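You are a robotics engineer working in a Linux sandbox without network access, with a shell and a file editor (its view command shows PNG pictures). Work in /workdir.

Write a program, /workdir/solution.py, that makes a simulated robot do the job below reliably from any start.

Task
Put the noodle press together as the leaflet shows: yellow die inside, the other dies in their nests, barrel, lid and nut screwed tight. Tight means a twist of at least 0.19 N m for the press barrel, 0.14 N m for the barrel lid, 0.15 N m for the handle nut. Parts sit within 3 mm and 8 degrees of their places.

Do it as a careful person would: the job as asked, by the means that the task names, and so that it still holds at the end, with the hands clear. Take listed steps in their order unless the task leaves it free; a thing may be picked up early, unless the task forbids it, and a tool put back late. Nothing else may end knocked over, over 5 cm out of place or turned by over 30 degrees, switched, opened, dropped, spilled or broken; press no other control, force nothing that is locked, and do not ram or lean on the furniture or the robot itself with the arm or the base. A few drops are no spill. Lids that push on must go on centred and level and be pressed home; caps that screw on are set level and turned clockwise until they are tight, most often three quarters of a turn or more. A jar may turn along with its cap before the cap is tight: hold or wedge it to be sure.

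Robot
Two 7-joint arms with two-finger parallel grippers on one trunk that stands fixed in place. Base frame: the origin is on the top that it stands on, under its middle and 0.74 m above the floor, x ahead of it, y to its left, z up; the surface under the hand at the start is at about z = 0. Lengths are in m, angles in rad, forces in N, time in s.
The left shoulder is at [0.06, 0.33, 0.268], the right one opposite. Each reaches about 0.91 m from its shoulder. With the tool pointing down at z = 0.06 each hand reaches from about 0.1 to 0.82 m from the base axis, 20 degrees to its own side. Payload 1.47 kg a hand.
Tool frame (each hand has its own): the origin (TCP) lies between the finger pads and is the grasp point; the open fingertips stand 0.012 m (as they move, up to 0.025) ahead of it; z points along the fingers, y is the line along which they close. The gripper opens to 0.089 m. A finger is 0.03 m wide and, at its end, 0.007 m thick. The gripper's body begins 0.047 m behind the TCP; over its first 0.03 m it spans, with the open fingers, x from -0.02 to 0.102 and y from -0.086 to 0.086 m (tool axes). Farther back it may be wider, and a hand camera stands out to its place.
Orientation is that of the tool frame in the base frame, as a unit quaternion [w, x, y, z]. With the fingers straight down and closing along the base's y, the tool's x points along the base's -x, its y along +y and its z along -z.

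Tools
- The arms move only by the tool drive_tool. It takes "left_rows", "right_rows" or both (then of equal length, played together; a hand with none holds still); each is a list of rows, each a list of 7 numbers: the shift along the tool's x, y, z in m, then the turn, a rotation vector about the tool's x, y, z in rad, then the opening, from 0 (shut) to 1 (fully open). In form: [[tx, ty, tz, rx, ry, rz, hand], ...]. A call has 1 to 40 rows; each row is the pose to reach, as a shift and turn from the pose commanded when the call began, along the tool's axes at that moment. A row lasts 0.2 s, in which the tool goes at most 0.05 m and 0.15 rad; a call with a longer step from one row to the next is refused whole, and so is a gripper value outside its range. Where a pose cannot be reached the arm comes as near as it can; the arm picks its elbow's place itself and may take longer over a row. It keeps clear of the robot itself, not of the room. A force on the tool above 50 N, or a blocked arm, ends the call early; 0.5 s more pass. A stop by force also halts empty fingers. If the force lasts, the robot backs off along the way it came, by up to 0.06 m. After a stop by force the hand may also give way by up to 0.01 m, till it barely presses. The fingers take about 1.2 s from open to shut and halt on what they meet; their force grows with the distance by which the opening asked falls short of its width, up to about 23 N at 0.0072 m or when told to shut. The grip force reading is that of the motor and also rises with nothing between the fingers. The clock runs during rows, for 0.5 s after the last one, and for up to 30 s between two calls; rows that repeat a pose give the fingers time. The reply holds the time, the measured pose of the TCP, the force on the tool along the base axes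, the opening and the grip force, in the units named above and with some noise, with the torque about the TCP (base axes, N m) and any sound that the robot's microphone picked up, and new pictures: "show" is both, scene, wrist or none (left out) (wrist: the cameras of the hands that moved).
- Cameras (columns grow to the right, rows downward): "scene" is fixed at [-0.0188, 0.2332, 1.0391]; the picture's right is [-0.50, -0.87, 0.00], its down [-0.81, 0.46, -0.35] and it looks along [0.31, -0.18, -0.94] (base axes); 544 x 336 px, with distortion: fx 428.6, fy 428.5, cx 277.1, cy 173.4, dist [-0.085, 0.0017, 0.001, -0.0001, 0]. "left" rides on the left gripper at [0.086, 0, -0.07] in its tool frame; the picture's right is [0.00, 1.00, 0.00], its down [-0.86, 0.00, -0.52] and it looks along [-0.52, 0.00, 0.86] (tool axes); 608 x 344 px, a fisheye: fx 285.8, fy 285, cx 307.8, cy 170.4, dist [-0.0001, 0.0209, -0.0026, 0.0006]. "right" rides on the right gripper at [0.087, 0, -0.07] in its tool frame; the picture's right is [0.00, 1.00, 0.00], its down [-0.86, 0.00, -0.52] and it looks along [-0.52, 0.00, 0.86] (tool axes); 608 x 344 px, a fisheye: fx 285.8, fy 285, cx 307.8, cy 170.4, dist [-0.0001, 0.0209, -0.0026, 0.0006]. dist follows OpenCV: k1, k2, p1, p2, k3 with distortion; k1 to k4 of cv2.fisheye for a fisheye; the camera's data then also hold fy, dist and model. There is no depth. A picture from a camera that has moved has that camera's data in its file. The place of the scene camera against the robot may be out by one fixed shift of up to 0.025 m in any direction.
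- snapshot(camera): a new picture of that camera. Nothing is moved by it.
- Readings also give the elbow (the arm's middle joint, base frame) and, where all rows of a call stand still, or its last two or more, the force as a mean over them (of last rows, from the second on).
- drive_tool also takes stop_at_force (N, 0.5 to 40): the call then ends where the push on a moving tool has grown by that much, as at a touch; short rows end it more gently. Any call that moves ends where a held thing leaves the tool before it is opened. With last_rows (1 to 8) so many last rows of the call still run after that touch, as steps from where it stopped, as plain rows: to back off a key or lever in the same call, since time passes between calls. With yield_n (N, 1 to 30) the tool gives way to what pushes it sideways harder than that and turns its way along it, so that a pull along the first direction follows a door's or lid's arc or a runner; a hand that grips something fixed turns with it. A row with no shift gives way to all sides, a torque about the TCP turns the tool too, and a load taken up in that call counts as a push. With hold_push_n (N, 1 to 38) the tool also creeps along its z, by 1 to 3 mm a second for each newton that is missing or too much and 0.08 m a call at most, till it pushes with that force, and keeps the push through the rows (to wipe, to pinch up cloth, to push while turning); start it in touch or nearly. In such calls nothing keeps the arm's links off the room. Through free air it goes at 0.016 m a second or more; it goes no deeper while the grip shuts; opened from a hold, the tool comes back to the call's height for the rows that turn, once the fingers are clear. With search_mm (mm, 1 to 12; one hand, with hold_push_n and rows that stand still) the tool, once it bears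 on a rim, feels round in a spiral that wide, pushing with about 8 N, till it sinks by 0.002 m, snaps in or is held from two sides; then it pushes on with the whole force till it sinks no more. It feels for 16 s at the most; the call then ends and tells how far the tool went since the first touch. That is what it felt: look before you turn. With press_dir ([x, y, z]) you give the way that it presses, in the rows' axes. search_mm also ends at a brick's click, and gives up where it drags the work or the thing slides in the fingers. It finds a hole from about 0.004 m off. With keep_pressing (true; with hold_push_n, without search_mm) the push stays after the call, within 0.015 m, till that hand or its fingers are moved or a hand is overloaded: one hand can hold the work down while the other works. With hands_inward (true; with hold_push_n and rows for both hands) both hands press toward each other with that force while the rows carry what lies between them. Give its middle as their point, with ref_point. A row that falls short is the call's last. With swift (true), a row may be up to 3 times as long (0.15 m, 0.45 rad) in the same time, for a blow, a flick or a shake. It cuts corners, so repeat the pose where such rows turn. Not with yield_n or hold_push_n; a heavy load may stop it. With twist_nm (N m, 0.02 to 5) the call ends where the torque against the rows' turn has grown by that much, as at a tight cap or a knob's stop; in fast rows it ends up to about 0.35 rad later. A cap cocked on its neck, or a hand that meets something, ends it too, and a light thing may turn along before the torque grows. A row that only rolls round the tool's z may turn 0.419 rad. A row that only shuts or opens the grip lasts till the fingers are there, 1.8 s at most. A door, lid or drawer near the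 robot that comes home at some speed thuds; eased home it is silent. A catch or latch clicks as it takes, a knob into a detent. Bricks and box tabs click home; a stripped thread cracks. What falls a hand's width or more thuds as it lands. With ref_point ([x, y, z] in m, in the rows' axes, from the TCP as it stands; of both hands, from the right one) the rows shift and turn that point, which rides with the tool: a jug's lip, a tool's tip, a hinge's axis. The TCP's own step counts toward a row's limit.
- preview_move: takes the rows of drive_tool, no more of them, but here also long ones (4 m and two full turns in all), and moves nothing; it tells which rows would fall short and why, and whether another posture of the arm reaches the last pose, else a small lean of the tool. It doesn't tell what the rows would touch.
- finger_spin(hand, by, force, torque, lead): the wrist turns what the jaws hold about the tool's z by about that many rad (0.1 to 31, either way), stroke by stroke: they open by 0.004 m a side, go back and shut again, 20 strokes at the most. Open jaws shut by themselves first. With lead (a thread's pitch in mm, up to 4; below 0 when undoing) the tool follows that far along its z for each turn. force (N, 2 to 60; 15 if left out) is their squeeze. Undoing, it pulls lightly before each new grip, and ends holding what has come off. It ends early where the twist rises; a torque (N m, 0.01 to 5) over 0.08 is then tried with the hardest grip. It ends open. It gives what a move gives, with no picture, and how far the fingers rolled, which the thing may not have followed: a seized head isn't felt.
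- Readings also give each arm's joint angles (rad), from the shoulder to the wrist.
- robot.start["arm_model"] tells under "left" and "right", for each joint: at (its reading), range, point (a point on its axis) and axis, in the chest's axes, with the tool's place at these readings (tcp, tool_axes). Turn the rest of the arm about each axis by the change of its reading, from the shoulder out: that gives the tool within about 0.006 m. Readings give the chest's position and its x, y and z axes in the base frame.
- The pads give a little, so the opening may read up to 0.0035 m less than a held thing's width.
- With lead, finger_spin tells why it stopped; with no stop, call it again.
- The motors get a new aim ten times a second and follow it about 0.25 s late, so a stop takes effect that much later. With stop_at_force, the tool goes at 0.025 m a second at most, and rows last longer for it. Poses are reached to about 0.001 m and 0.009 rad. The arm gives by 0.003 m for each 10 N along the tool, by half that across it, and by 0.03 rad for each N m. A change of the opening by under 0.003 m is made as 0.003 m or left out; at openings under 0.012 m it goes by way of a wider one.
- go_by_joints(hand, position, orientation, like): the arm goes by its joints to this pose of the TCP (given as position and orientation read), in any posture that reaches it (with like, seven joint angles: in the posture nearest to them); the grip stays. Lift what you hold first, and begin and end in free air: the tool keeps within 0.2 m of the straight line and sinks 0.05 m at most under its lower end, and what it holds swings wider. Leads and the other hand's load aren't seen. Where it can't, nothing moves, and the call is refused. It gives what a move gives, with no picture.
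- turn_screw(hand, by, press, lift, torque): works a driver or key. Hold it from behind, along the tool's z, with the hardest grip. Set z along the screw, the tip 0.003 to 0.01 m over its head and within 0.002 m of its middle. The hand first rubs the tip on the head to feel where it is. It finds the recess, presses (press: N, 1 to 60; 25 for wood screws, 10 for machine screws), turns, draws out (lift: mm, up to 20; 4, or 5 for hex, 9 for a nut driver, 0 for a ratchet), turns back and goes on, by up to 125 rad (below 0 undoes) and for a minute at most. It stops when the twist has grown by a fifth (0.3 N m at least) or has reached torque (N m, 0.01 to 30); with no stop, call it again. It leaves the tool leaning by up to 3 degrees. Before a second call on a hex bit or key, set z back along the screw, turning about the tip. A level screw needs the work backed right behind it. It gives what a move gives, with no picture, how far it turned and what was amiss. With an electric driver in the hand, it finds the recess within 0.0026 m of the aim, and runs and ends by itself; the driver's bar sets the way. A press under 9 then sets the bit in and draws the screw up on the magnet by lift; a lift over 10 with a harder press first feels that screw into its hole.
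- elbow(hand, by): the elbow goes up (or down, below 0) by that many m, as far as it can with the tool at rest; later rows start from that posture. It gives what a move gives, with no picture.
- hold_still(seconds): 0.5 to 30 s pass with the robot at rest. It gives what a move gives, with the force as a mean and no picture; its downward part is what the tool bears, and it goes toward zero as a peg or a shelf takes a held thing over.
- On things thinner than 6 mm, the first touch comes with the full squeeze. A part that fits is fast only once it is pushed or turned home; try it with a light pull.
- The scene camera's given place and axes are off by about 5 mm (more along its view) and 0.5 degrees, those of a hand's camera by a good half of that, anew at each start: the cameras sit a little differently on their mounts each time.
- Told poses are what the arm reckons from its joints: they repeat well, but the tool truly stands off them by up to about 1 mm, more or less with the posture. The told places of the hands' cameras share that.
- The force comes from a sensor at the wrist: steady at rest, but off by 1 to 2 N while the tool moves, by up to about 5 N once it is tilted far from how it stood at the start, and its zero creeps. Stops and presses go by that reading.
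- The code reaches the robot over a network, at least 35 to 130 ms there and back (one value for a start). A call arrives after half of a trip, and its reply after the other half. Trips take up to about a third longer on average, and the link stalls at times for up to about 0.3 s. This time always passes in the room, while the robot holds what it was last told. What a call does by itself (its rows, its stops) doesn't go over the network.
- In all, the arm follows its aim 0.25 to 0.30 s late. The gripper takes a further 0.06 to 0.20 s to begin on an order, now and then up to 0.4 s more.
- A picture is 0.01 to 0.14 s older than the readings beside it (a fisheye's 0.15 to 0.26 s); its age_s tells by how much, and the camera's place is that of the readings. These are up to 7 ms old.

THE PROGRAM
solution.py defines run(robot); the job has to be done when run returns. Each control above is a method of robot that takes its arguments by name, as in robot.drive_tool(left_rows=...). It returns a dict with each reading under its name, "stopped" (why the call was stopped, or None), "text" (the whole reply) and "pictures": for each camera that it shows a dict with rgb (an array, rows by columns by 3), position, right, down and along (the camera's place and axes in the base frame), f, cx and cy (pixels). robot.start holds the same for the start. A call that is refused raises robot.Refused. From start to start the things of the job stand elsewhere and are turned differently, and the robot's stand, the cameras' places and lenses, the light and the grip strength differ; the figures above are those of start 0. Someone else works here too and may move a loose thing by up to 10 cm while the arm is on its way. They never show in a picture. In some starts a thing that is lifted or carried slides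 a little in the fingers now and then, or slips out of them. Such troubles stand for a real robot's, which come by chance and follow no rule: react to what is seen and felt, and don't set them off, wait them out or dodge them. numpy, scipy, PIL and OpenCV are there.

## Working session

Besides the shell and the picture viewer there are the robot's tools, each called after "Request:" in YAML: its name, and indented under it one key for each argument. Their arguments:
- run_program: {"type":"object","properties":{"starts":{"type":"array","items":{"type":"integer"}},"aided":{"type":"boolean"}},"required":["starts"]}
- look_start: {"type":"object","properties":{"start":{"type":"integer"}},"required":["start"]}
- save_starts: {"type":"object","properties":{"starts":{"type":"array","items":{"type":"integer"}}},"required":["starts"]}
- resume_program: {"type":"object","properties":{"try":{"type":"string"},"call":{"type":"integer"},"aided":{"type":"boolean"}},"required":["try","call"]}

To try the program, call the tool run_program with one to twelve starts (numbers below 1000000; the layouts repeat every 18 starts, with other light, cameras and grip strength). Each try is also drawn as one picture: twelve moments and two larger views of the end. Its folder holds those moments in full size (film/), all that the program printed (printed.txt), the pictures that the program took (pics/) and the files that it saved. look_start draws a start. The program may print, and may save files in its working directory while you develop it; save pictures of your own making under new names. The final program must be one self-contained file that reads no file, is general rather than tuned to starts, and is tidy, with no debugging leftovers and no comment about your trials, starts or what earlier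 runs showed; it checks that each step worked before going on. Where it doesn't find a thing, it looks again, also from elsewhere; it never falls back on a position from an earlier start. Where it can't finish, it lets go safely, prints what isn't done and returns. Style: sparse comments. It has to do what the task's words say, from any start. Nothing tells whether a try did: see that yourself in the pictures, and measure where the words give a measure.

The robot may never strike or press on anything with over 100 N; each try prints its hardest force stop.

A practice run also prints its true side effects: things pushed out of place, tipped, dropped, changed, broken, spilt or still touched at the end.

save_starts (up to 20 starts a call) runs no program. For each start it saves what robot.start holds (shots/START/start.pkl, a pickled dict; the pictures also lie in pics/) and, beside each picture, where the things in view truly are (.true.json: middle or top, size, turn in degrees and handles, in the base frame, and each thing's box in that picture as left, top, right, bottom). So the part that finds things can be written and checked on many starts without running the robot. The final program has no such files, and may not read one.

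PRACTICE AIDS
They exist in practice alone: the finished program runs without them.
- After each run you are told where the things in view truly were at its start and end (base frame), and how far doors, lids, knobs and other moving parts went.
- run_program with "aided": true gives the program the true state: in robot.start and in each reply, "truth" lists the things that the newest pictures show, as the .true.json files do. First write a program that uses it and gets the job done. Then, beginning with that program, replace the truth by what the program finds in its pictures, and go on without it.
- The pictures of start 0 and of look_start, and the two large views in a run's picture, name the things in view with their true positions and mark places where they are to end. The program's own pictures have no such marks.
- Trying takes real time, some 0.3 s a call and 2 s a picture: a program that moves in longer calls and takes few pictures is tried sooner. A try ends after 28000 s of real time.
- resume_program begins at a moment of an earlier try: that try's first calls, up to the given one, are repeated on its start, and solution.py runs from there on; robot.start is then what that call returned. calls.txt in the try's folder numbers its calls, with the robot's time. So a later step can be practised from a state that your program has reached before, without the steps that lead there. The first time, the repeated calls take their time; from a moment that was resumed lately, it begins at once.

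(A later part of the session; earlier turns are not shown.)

View /workdir/tmp/a.png

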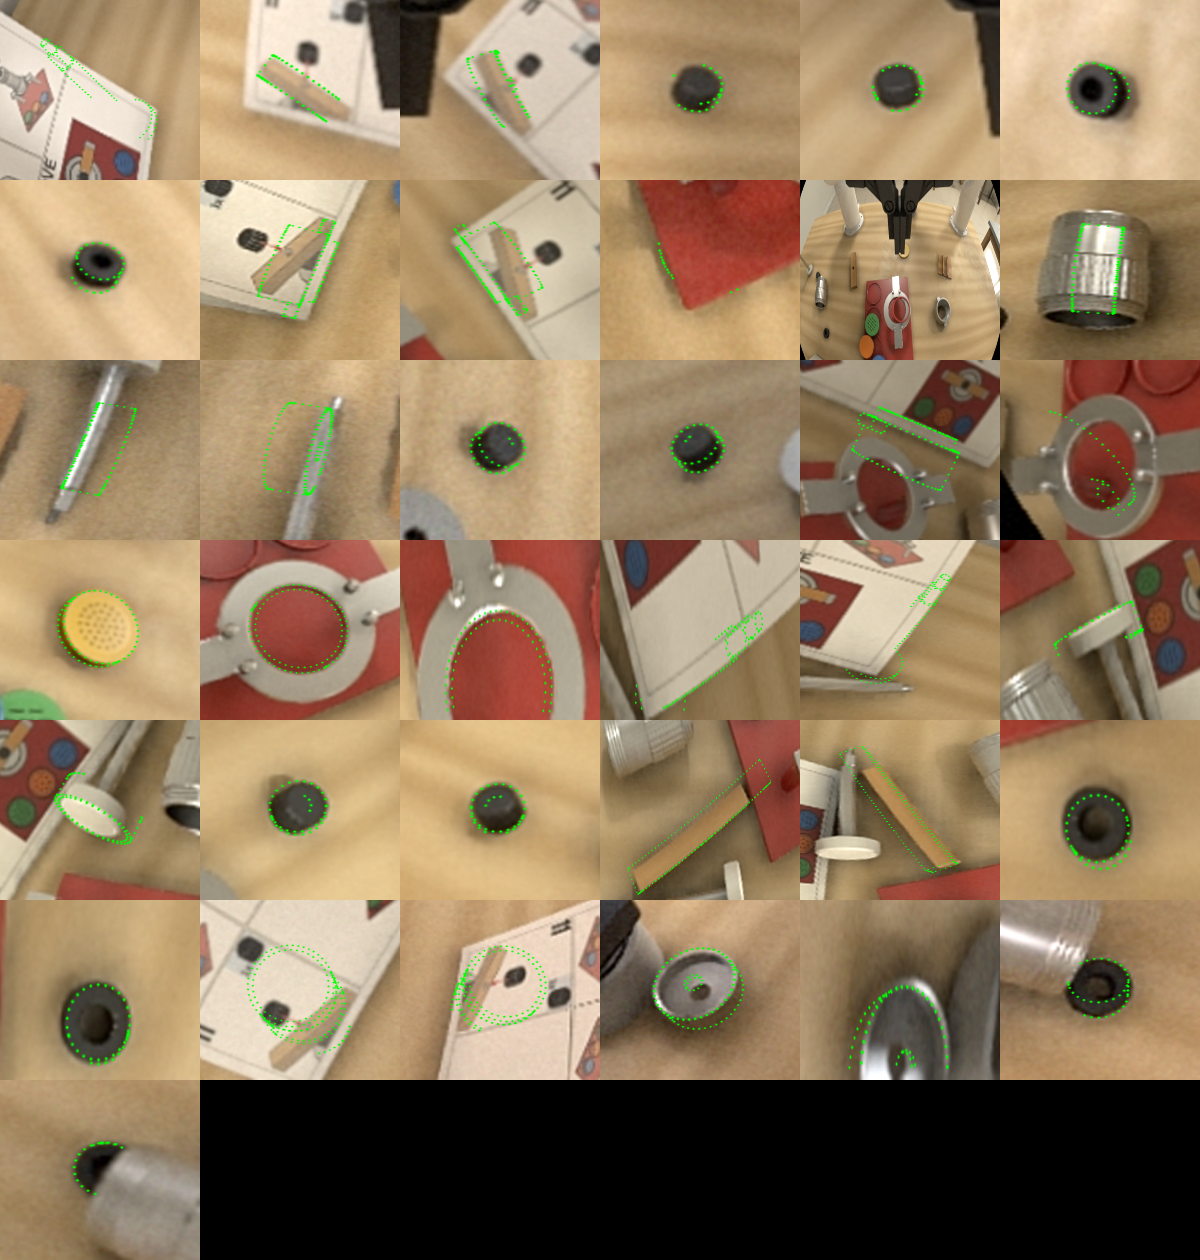

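```bash
cd /workdir && ls && cat mk.sh && wc -l src/*.py dev/*.py
```

```text
__pycache__
base.py
dev
exp.py
explib.py
gather.py
gather2.py
kin0.py
layouts.py
lg.sh
mk.sh
pics
runs
sheet.py
shots
solution.py
src
start0
tmp
vis0.py
#!/bin/bash
# mk.sh: final build; mk.sh FILE...: dev build with the given extra files
cd /workdir
if [ $# = 0 ]; then cat src/[a-y]_*.py > solution.py; else cat src/[a-y]_*.py src/z_dev.py "$@" > solution.py; fi
python -m py_compile solution.py
  172 src/a_geom.py
  147 src/b_arm.py
  225 src/c_vision.py
  215 src/c_wfind.py
  286 src/d_rig.py
  150 src/e_scene.py
  436 src/f_job.py
   34 src/z_dev.py
   38 dev/drop.py
   60 dev/main.py
    7 dev/wall.py
 1770 total
```

```bash
cd /workdir && cat src/a_geom.py src/b_arm.py
```

```text
"""Put the noodle press together with two arms, guided by the hand cameras and by touch."""
import itertools

import cv2
import numpy as np
from scipy.optimize import linear_sum_assignment
from scipy.sparse.csgraph import dijkstra
from scipy.spatial import Delaunay
from scipy.spatial.transform import Rotation

PI = np.pi
HANDS = ("left", "right")


class Trouble(Exception):
    """A step did not work."""


# ---------------------------------------------------------------- poses (4 x 4 matrices)

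def pose(x=0.0, y=0.0, z=0.0, yaw=0.0, pitch=0.0, roll=0.0):
    T = np.eye(4)
    T[:3, :3] = Rotation.from_euler("ZYX", [yaw, pitch, roll]).as_matrix()
    T[:3, 3] = x, y, z
    return T


def from_vector(v):
    T = np.eye(4)
    T[:3, :3] = Rotation.from_rotvec(v[3:]).as_matrix()
    T[:3, 3] = v[:3]
    return T


def to_vector(T):
    return np.r_[T[:3, 3], Rotation.from_matrix(T[:3, :3]).as_rotvec()]


def inverse(T):
    return np.linalg.inv(T)


def carry(T, points):
    return points @ np.swapaxes(T[..., :3, :3], -1, -2) + T[..., None, :3, 3]


def shifted(T, shift):
    T = T.copy()
    T[..., :3, 3] += shift
    return T


def raised(T, height):
    return shifted(T, (0, 0, height))


def downward(point, heading, lean=0.0):
    """Tool pointing down with its camera looking along `heading`; lean tips the fingers back."""
    return pose(*point, heading) @ np.diag([-1.0, 1, -1, 1]) @ pose(pitch=lean)


def yaw_of(T):
    return np.arctan2(T[1, 0], T[0, 0])


def tilt_of(T):
    return np.arccos(np.clip(T[2, 2], -1, 1))


def wrap(angle, period=2 * PI):
    return (angle + period / 2) % period - period / 2


def aligned(T, like, period):
    """T turned about its own z by whole periods (with 0, freely), as near as it gets to `like`."""
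    turn = yaw_of(inverse(T) @ like)
    return T @ pose(yaw=turn - wrap(turn, period) if period else turn)


def norm(v):
    return np.sqrt((np.asarray(v) ** 2).sum(-1))


def turns(count):
    return np.arange(count) * 2 * PI / count


# ---------------------------------------------------------------- shapes

class Solid:
    """A box, or with a radius a cylinder or tube about its z."""

    def __init__(self, frame, half, radius=0.0, bore=0.0):
        self.frame, self.half, self.radius, self.bore = frame, np.array(half), radius, bore

    def moved(self, T):
        return Solid(T @ self.frame, self.half, self.radius, self.bore)

    def corners(self):
        ring = np.c_[np.cos(turns(16)), np.sin(turns(16))].round(9)
        rim = self.radius * ring + np.sign(ring) * self.half[:2]
        return carry(self.frame, np.array([(x, y, side * self.half[2]) for x, y in rim for side in (-1, 1)]))

    def balls(self, spacing=0.014):
        """Spheres (x, y, z, r) that fill the solid."""
        half = self.half + (self.radius, self.radius, 0)
        r = half.min()
        counts = np.ceil(2 * (half - r) / max(spacing, r) - 1e-6).astype(int) + 1
        grid = np.array(list(itertools.product(*map(np.linspace, r - half, half - r, counts))))
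        if self.radius:
            grid[:, :2] *= np.minimum(1, (self.radius - r) / (norm(grid[:, :2]) + 1e-9))[:, None]
        return np.c_[carry(self.frame, grid), np.full(len(grid), r)]


def box(x, y, z):
    """From (low, high) along each axis, in mm; a lone number stands for plus and minus."""
    low, high = np.array([(-a, a) if np.isscalar(a) else a for a in (x, y, z)]).T / 1000
    return Solid(pose(*(low + high) / 2), (high - low) / 2)


def disc(radius, low, high, bore=0.0, x=0.0, y=0.0):
    """In mm."""
    return Solid(pose(x / 1000, y / 1000, (low + high) / 2000), (0, 0, (high - low) / 2000), radius / 1000, bore / 1000)


def placed(shape, T):
    return [solid.moved(T) for solid in shape]


def hull_of(shape):
    return np.vstack([np.zeros(3)] + [solid.corners() for solid in shape])


def balls_of(shape):
    return np.vstack([solid.balls() for solid in shape])


def distance(solids, points):
    """From each point to the nearest solid; below zero inside one."""
    flat = points.reshape(-1, 3)
    nearest = np.full(len(flat), np.inf)
    for solid in solids:
        out = np.abs((flat - solid.frame[:3, 3]) @ solid.frame[:3, :3]) - solid.half
        side = np.hypot(out[:, 0], out[:, 1]) - solid.radius if solid.radius else out[:, :2].max(1)
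        gap = np.hypot(np.maximum(side, 0), np.maximum(out[:, 2], 0)) + np.minimum(np.maximum(side, out[:, 2]), 0)
        nearest = np.minimum(nearest, gap)
    return nearest.reshape(points.shape[:-1])


# Each thing has its origin in the middle of its foot, and z up as it stands in the press.
DIES = ("green die", "orange die", "blue die", "yellow die")
RING_Y, NEST_Y, NEST_PITCH = 37.0, -48.0, 65.5
BOARD = pose(0, -0.095, 0, roll=np.radians(62))
SHAPES = {
    "stand": [box(101.8, 84.8, (0, 10)), disc(41, 69.3, 70, 25.6, y=RING_Y)]
    + [box(x, (RING_Y - 11.2, RING_Y + 11.2), (69.3, 70)) for x in ((-72.4, -39), (39, 72.4))]
    + [disc(7.5, 10, 69.3, x=x, y=RING_Y) for x in (-62, 62)]
    + [disc(2.5, 70, 78.7, x=x, y=RING_Y + y) for x in (-36, 36) for y in (-11, 11)],
    **{name: [disc(25.5, 0.8, 8.2)] for name in DIES},
    "holder": [disc(29.45, 6.5, 29.7, 26.55), disc(25, 0, 8, 19.5)] + [box(x, 6, (6.5, 13)) for x in ((-40, -29), (29, 40))],
    "rest": [box(35.5, 35.5, (0, 2))] + [box(x, 35, (2, 14)) for x in ((-14, -8.2), (8.2, 14))],
    "gasket": [disc(25.7, 0.5, 4.5, 22.8)],
    "barrel": [disc(25.5, 0, 10.5), disc(27.4, 10.5, 43.3), disc(25.5, 43.3, 69.5), disc(25.5, 69.5, 80), disc(22.5, 0, 80)],
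    "plunger": [disc(22.2, 0.5, 9.7), disc(6, 9.7, 104.3), box(4, 4, (104.3, 121)), disc(3, 121, 131.5)],
    "lid": [disc(29.1, 0.4, 17.5, 26.3), disc(28.6, 14, 17.9, 6.3)],
    "buffer ring": [disc(13.95, 1, 11, 6.5)],
    "handle": [box(59.8, 12, (0, 16)), box(4.5, 4.5, (16, 16.01))],
    "nut": [disc(12.6, 0.7, 16.3)],
    "leaflet": placed([box(210, (0, 297), (-1, 0))], BOARD),
}
BEHIND_LEAFLET = [box(3000, (97, 3000), (-800, 2000)), box(210, (-90, 97), (0, 8)), box(210, (-45, 97), (0, 90)),
                  box(210, (0, 97), (0, 175))]


# ---------------------------------------------------------------- the robot's body

MAX_WIDTH = 0.0888


def reach_of_tips(width):
    """How far the fingertips stand ahead of the TCP; they swing on 55 mm links."""
    return np.sqrt(0.055 ** 2 - (width / 2 - 0.0089) ** 2) - 0.03


def finger_shape(width):
    w, t = 500 * width, 1000 * reach_of_tips(width)
    one = [box(15, (w, w + 7), (t - 11, t)), box(15, (w, w + 12.5), (t - 42, t - 11)),
           box(12, (w - 2, w + 24), (t - 62, t - 42))]
    return one + placed(one, pose(yaw=PI))


def hand_balls(width):
    """Spheres (x, y, z, r) in the tool frame, with the room that they are to keep."""
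    fingers = balls_of(finger_shape(width)) + (0, 0, 0, 0.001)
    knuckle = 0.044 + 0.4 * width, -0.042 - 0.3 * width
    body = [(0, side * knuckle[0], knuckle[1], 0.014) for side in (-1, 1)]
    body += [(0, y, z, r) for y in (-0.03, 0, 0.03) for z, r in ((-0.068, 0.03), (-0.1, 0.036), (-0.135, 0.04))]
    body += [(0, 0, -0.175, 0.046), (-0.04, 0, -0.102, 0.032), (0.06, 0, -0.108, 0.014), (0.093, 0, -0.083, 0.027)]
    return np.vstack([fingers, body])


MAST = np.array([(0, 0, 0.02, 0.055)] + [(x, 0, 0.092, 0.035) for x in (-0.09, -0.045, 0, 0.045)]
                + [(0.02 - z / 4, 0, z, 0.032) for z in np.arange(0.13, 1.0, 0.04)])


def rodrigues(axis, angle):
    K = np.cross(np.eye(3), axis)
    return np.eye(3) + np.sin(angle)[:, None, None] * K + (1 - np.cos(angle))[:, None, None] * (K @ K)


class Arm:
    """Kinematics of one arm; postures come in batches, a row each."""

    def __init__(self, model, chest):
        self.zero = np.array(model["at"])
        self.low, self.high = np.array(model["range"]).T
        self.points = np.array(model["point"]) + chest
        self.axes = np.array(model["axis"]) / norm(model["axis"])[:, None]
        self.tool = pose(*np.array(model["tcp"]) + chest)
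        self.tool[:3, :3] = Rotation.from_matrix(np.array(model["tool_axes"]).T).as_matrix()
        self.base, self.roll_sense = self.points[0, :2], np.sign(self.axes[6] @ self.tool[:3, 2])
        self.random = np.random.default_rng(0)
        self.column = np.array([(*self.base, z, 0.05) for z in np.arange(0.04, 0.25, 0.03)] + [(*self.base, -0.015, 0.07)])

    def forward(self, q):
        """Tool poses, and a point on and the direction of each joint's axis."""
        R, t = np.tile(np.eye(3), (len(q), 1, 1)), np.zeros((len(q), 3))
        points, axes = [], []
        for point, axis, angle in zip(self.points, self.axes, (q - self.zero).T):
            points.append(R @ point + t)
            axes.append(R @ axis)
            R = R @ rodrigues(axis, angle)
            t = points[-1] - R @ point
        T = np.tile(np.eye(4), (len(q), 1, 1))
        T[:, :3, :3], T[:, :3, 3] = R, t
        return T @ self.tool, np.stack(points, 1), np.stack(axes, 1)

    def follow(self, goals, q, steps=4):
        """Postures for the goal poses by the least joint motion, and whether they get there."""
        for step in range(steps + 1):
            T, points, axes = self.forward(q)
            shift = goals[:, :3, 3] - T[:, :3, 3]
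            turn = Rotation.from_matrix(goals[:, :3, :3] @ T[:, :3, :3].transpose(0, 2, 1)).as_rotvec()
            if step == steps:
                return q, (norm(shift) < 3e-4) & (norm(turn) < 2e-3)
            J = np.concatenate([np.cross(axes, T[:, None, :3, 3] - points), 0.3 * axes], 2)
            error = np.c_[shift, 0.3 * turn][..., None]
            change = (J @ np.linalg.solve(J.transpose(0, 2, 1) @ J + 1e-4 * np.eye(6), error))[..., 0]
            q = q + change / np.maximum(1, np.abs(change).max(1, keepdims=True) / 0.5)

    def postures(self, goals, tries=1):
        """`tries` postures for each goal, the plainest first, and whether they reach it."""
        goals = np.repeat(goals, tries, 0)
        number = np.arange(len(goals)) % tries
        wrist = goals[:, :2, 3] - 0.2 * goals[:, :2, 2] - self.base
        span = np.clip(norm(wrist), 0.2, 0.65)
        azimuth = np.arctan2(wrist[:, 1], wrist[:, 0]) * self.axes[0, 2]
        swing, zero = 0.6 * ((number + 1) // 2) * (-1) ** number, 0 * span
        q = np.c_[azimuth + swing, 2.5 * span - 0.9, -swing, 3.3 - 3 * span, zero, zero + 0.8, zero]
        q[number > 4] = self.random.uniform(self.low, self.high, q[number > 4].shape)
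        x_axis = (goals[:, None, :3, 0] @ self.forward(q)[0][:, :3, :3])[:, 0]
        q[:, 6] += np.arctan2(x_axis[:, 1], x_axis[:, 0]) * self.roll_sense
        for _ in range(8):
            q[:, 1::2] = np.clip(q[:, 1::2], self.low[1::2] + 0.2, self.high[1::2] - 0.2)
            q, there = self.follow(goals, q)
        q[:, ::2] = wrap(q[:, ::2])
        return q, there

    def folded(self, bearings, radius, height, roll):
        """Postures with the tool pointing down at this distance from the base, and the last joint at `roll`."""
        q = self.postures(np.array([pose(*self.base, height, a) @ downward((radius, 0, 0), 0) for a in bearings]))[0]
        q[:, 6] = roll
        return q

    def waypoints(self, ends, count):
        """Postures to pass between two ends: straight over them, or about `count` at random and some folded ones."""
        ways = self.random.uniform((-0.7, -0.7, 1), (0.7, 0.7, 1), (count // 15, 3)) if count else np.array([(0, 0, 1)])
        q, found = np.repeat(ends, len(ways), 0), []
        tools = self.forward(q)[0]
        for height in np.arange(0.05, 0.36, 0.08 if count else 0.05):
            q, there = self.follow(shifted(tools, height * np.tile(ways, (2, 1))), q, 8)
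            found.append(q[there])
        if count:
            points = self.random.uniform((0.1, -0.35, 0.2), (0.5, 0.35, 0.5), (count, 3)) + (0, self.base[1], 0)
            q, there = self.postures(np.array([downward(p, 0) for p in points]), 3)
            q[:, 6] = self.random.uniform(-2.9, 2.9, len(q))
            found += [q[there]] + [self.folded(turns(10) + self.random.random(), 0.15, 0.46, roll) for roll in (-2.4, 2.4)]
        q = np.vstack(found)
        return q[self.slack(q) > 0.06]

    def slack(self, q):
        return np.minimum(q - self.low, self.high - q).min(-1)

    def balls(self, q, load):
        """Spheres of the upper arm, of the forearm, and of the wrist with `load` (tool frame)."""
        T, P, A = self.forward(q)
        shoulder, top, elbow, wrist, flange = P[:, 1], P[:, 2], P[:, 3], P[:, 4], P[:, 6]
        root = wrist - A[:, 4] * ((wrist - elbow) * A[:, 4]).sum(1, keepdims=True)
        head = flange - A[:, 6] * ((flange - wrist) * A[:, 6]).sum(1, keepdims=True)

        def chain(a, b, count, radius):
            return np.stack([np.c_[a + (b - a) * k, np.full(len(q), radius)] for k in np.linspace(0, 1, count)], 1)

        def across(centre, axis, half, radius):
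            return chain(centre - half * axis, centre + half * axis, 3, radius)

        upper = [across(shoulder + k * (top - shoulder), A[:, 1], 0.065, 0.052) for k in (0, 0.2, 0.4)]
        upper += [chain(shoulder + 0.6 * (top - shoulder), top, 3, 0.056)]
        fore = [across(elbow, A[:, 3], 0.05, 0.052), across(root, A[:, 3], 0.04, 0.052), chain(root, wrist, 8, 0.054)]
        hand = [across(wrist, A[:, 5], 0.035, 0.05), chain(head, head + 0.03 * T[:, :3, 2], 2, 0.048),
                np.dstack([carry(T, load[:, :3]), np.tile(load[:, 3], (len(q), 1))])]
        return [np.concatenate(part, 1) for part in (upper, fore, hand)]


def ball_gap(a, b):
    """The least gap between two sets of spheres, for each posture."""
    square = (a[..., :3] ** 2).sum(-1)[..., None] + (b[..., :3] ** 2).sum(-1)[..., None, :]
    span = np.sqrt(np.maximum(square - 2 * a[..., :3] @ np.swapaxes(b[..., :3], -1, -2), 0))
    return (span - a[..., 3, None] - b[..., None, :, 3]).min((-1, -2))
```

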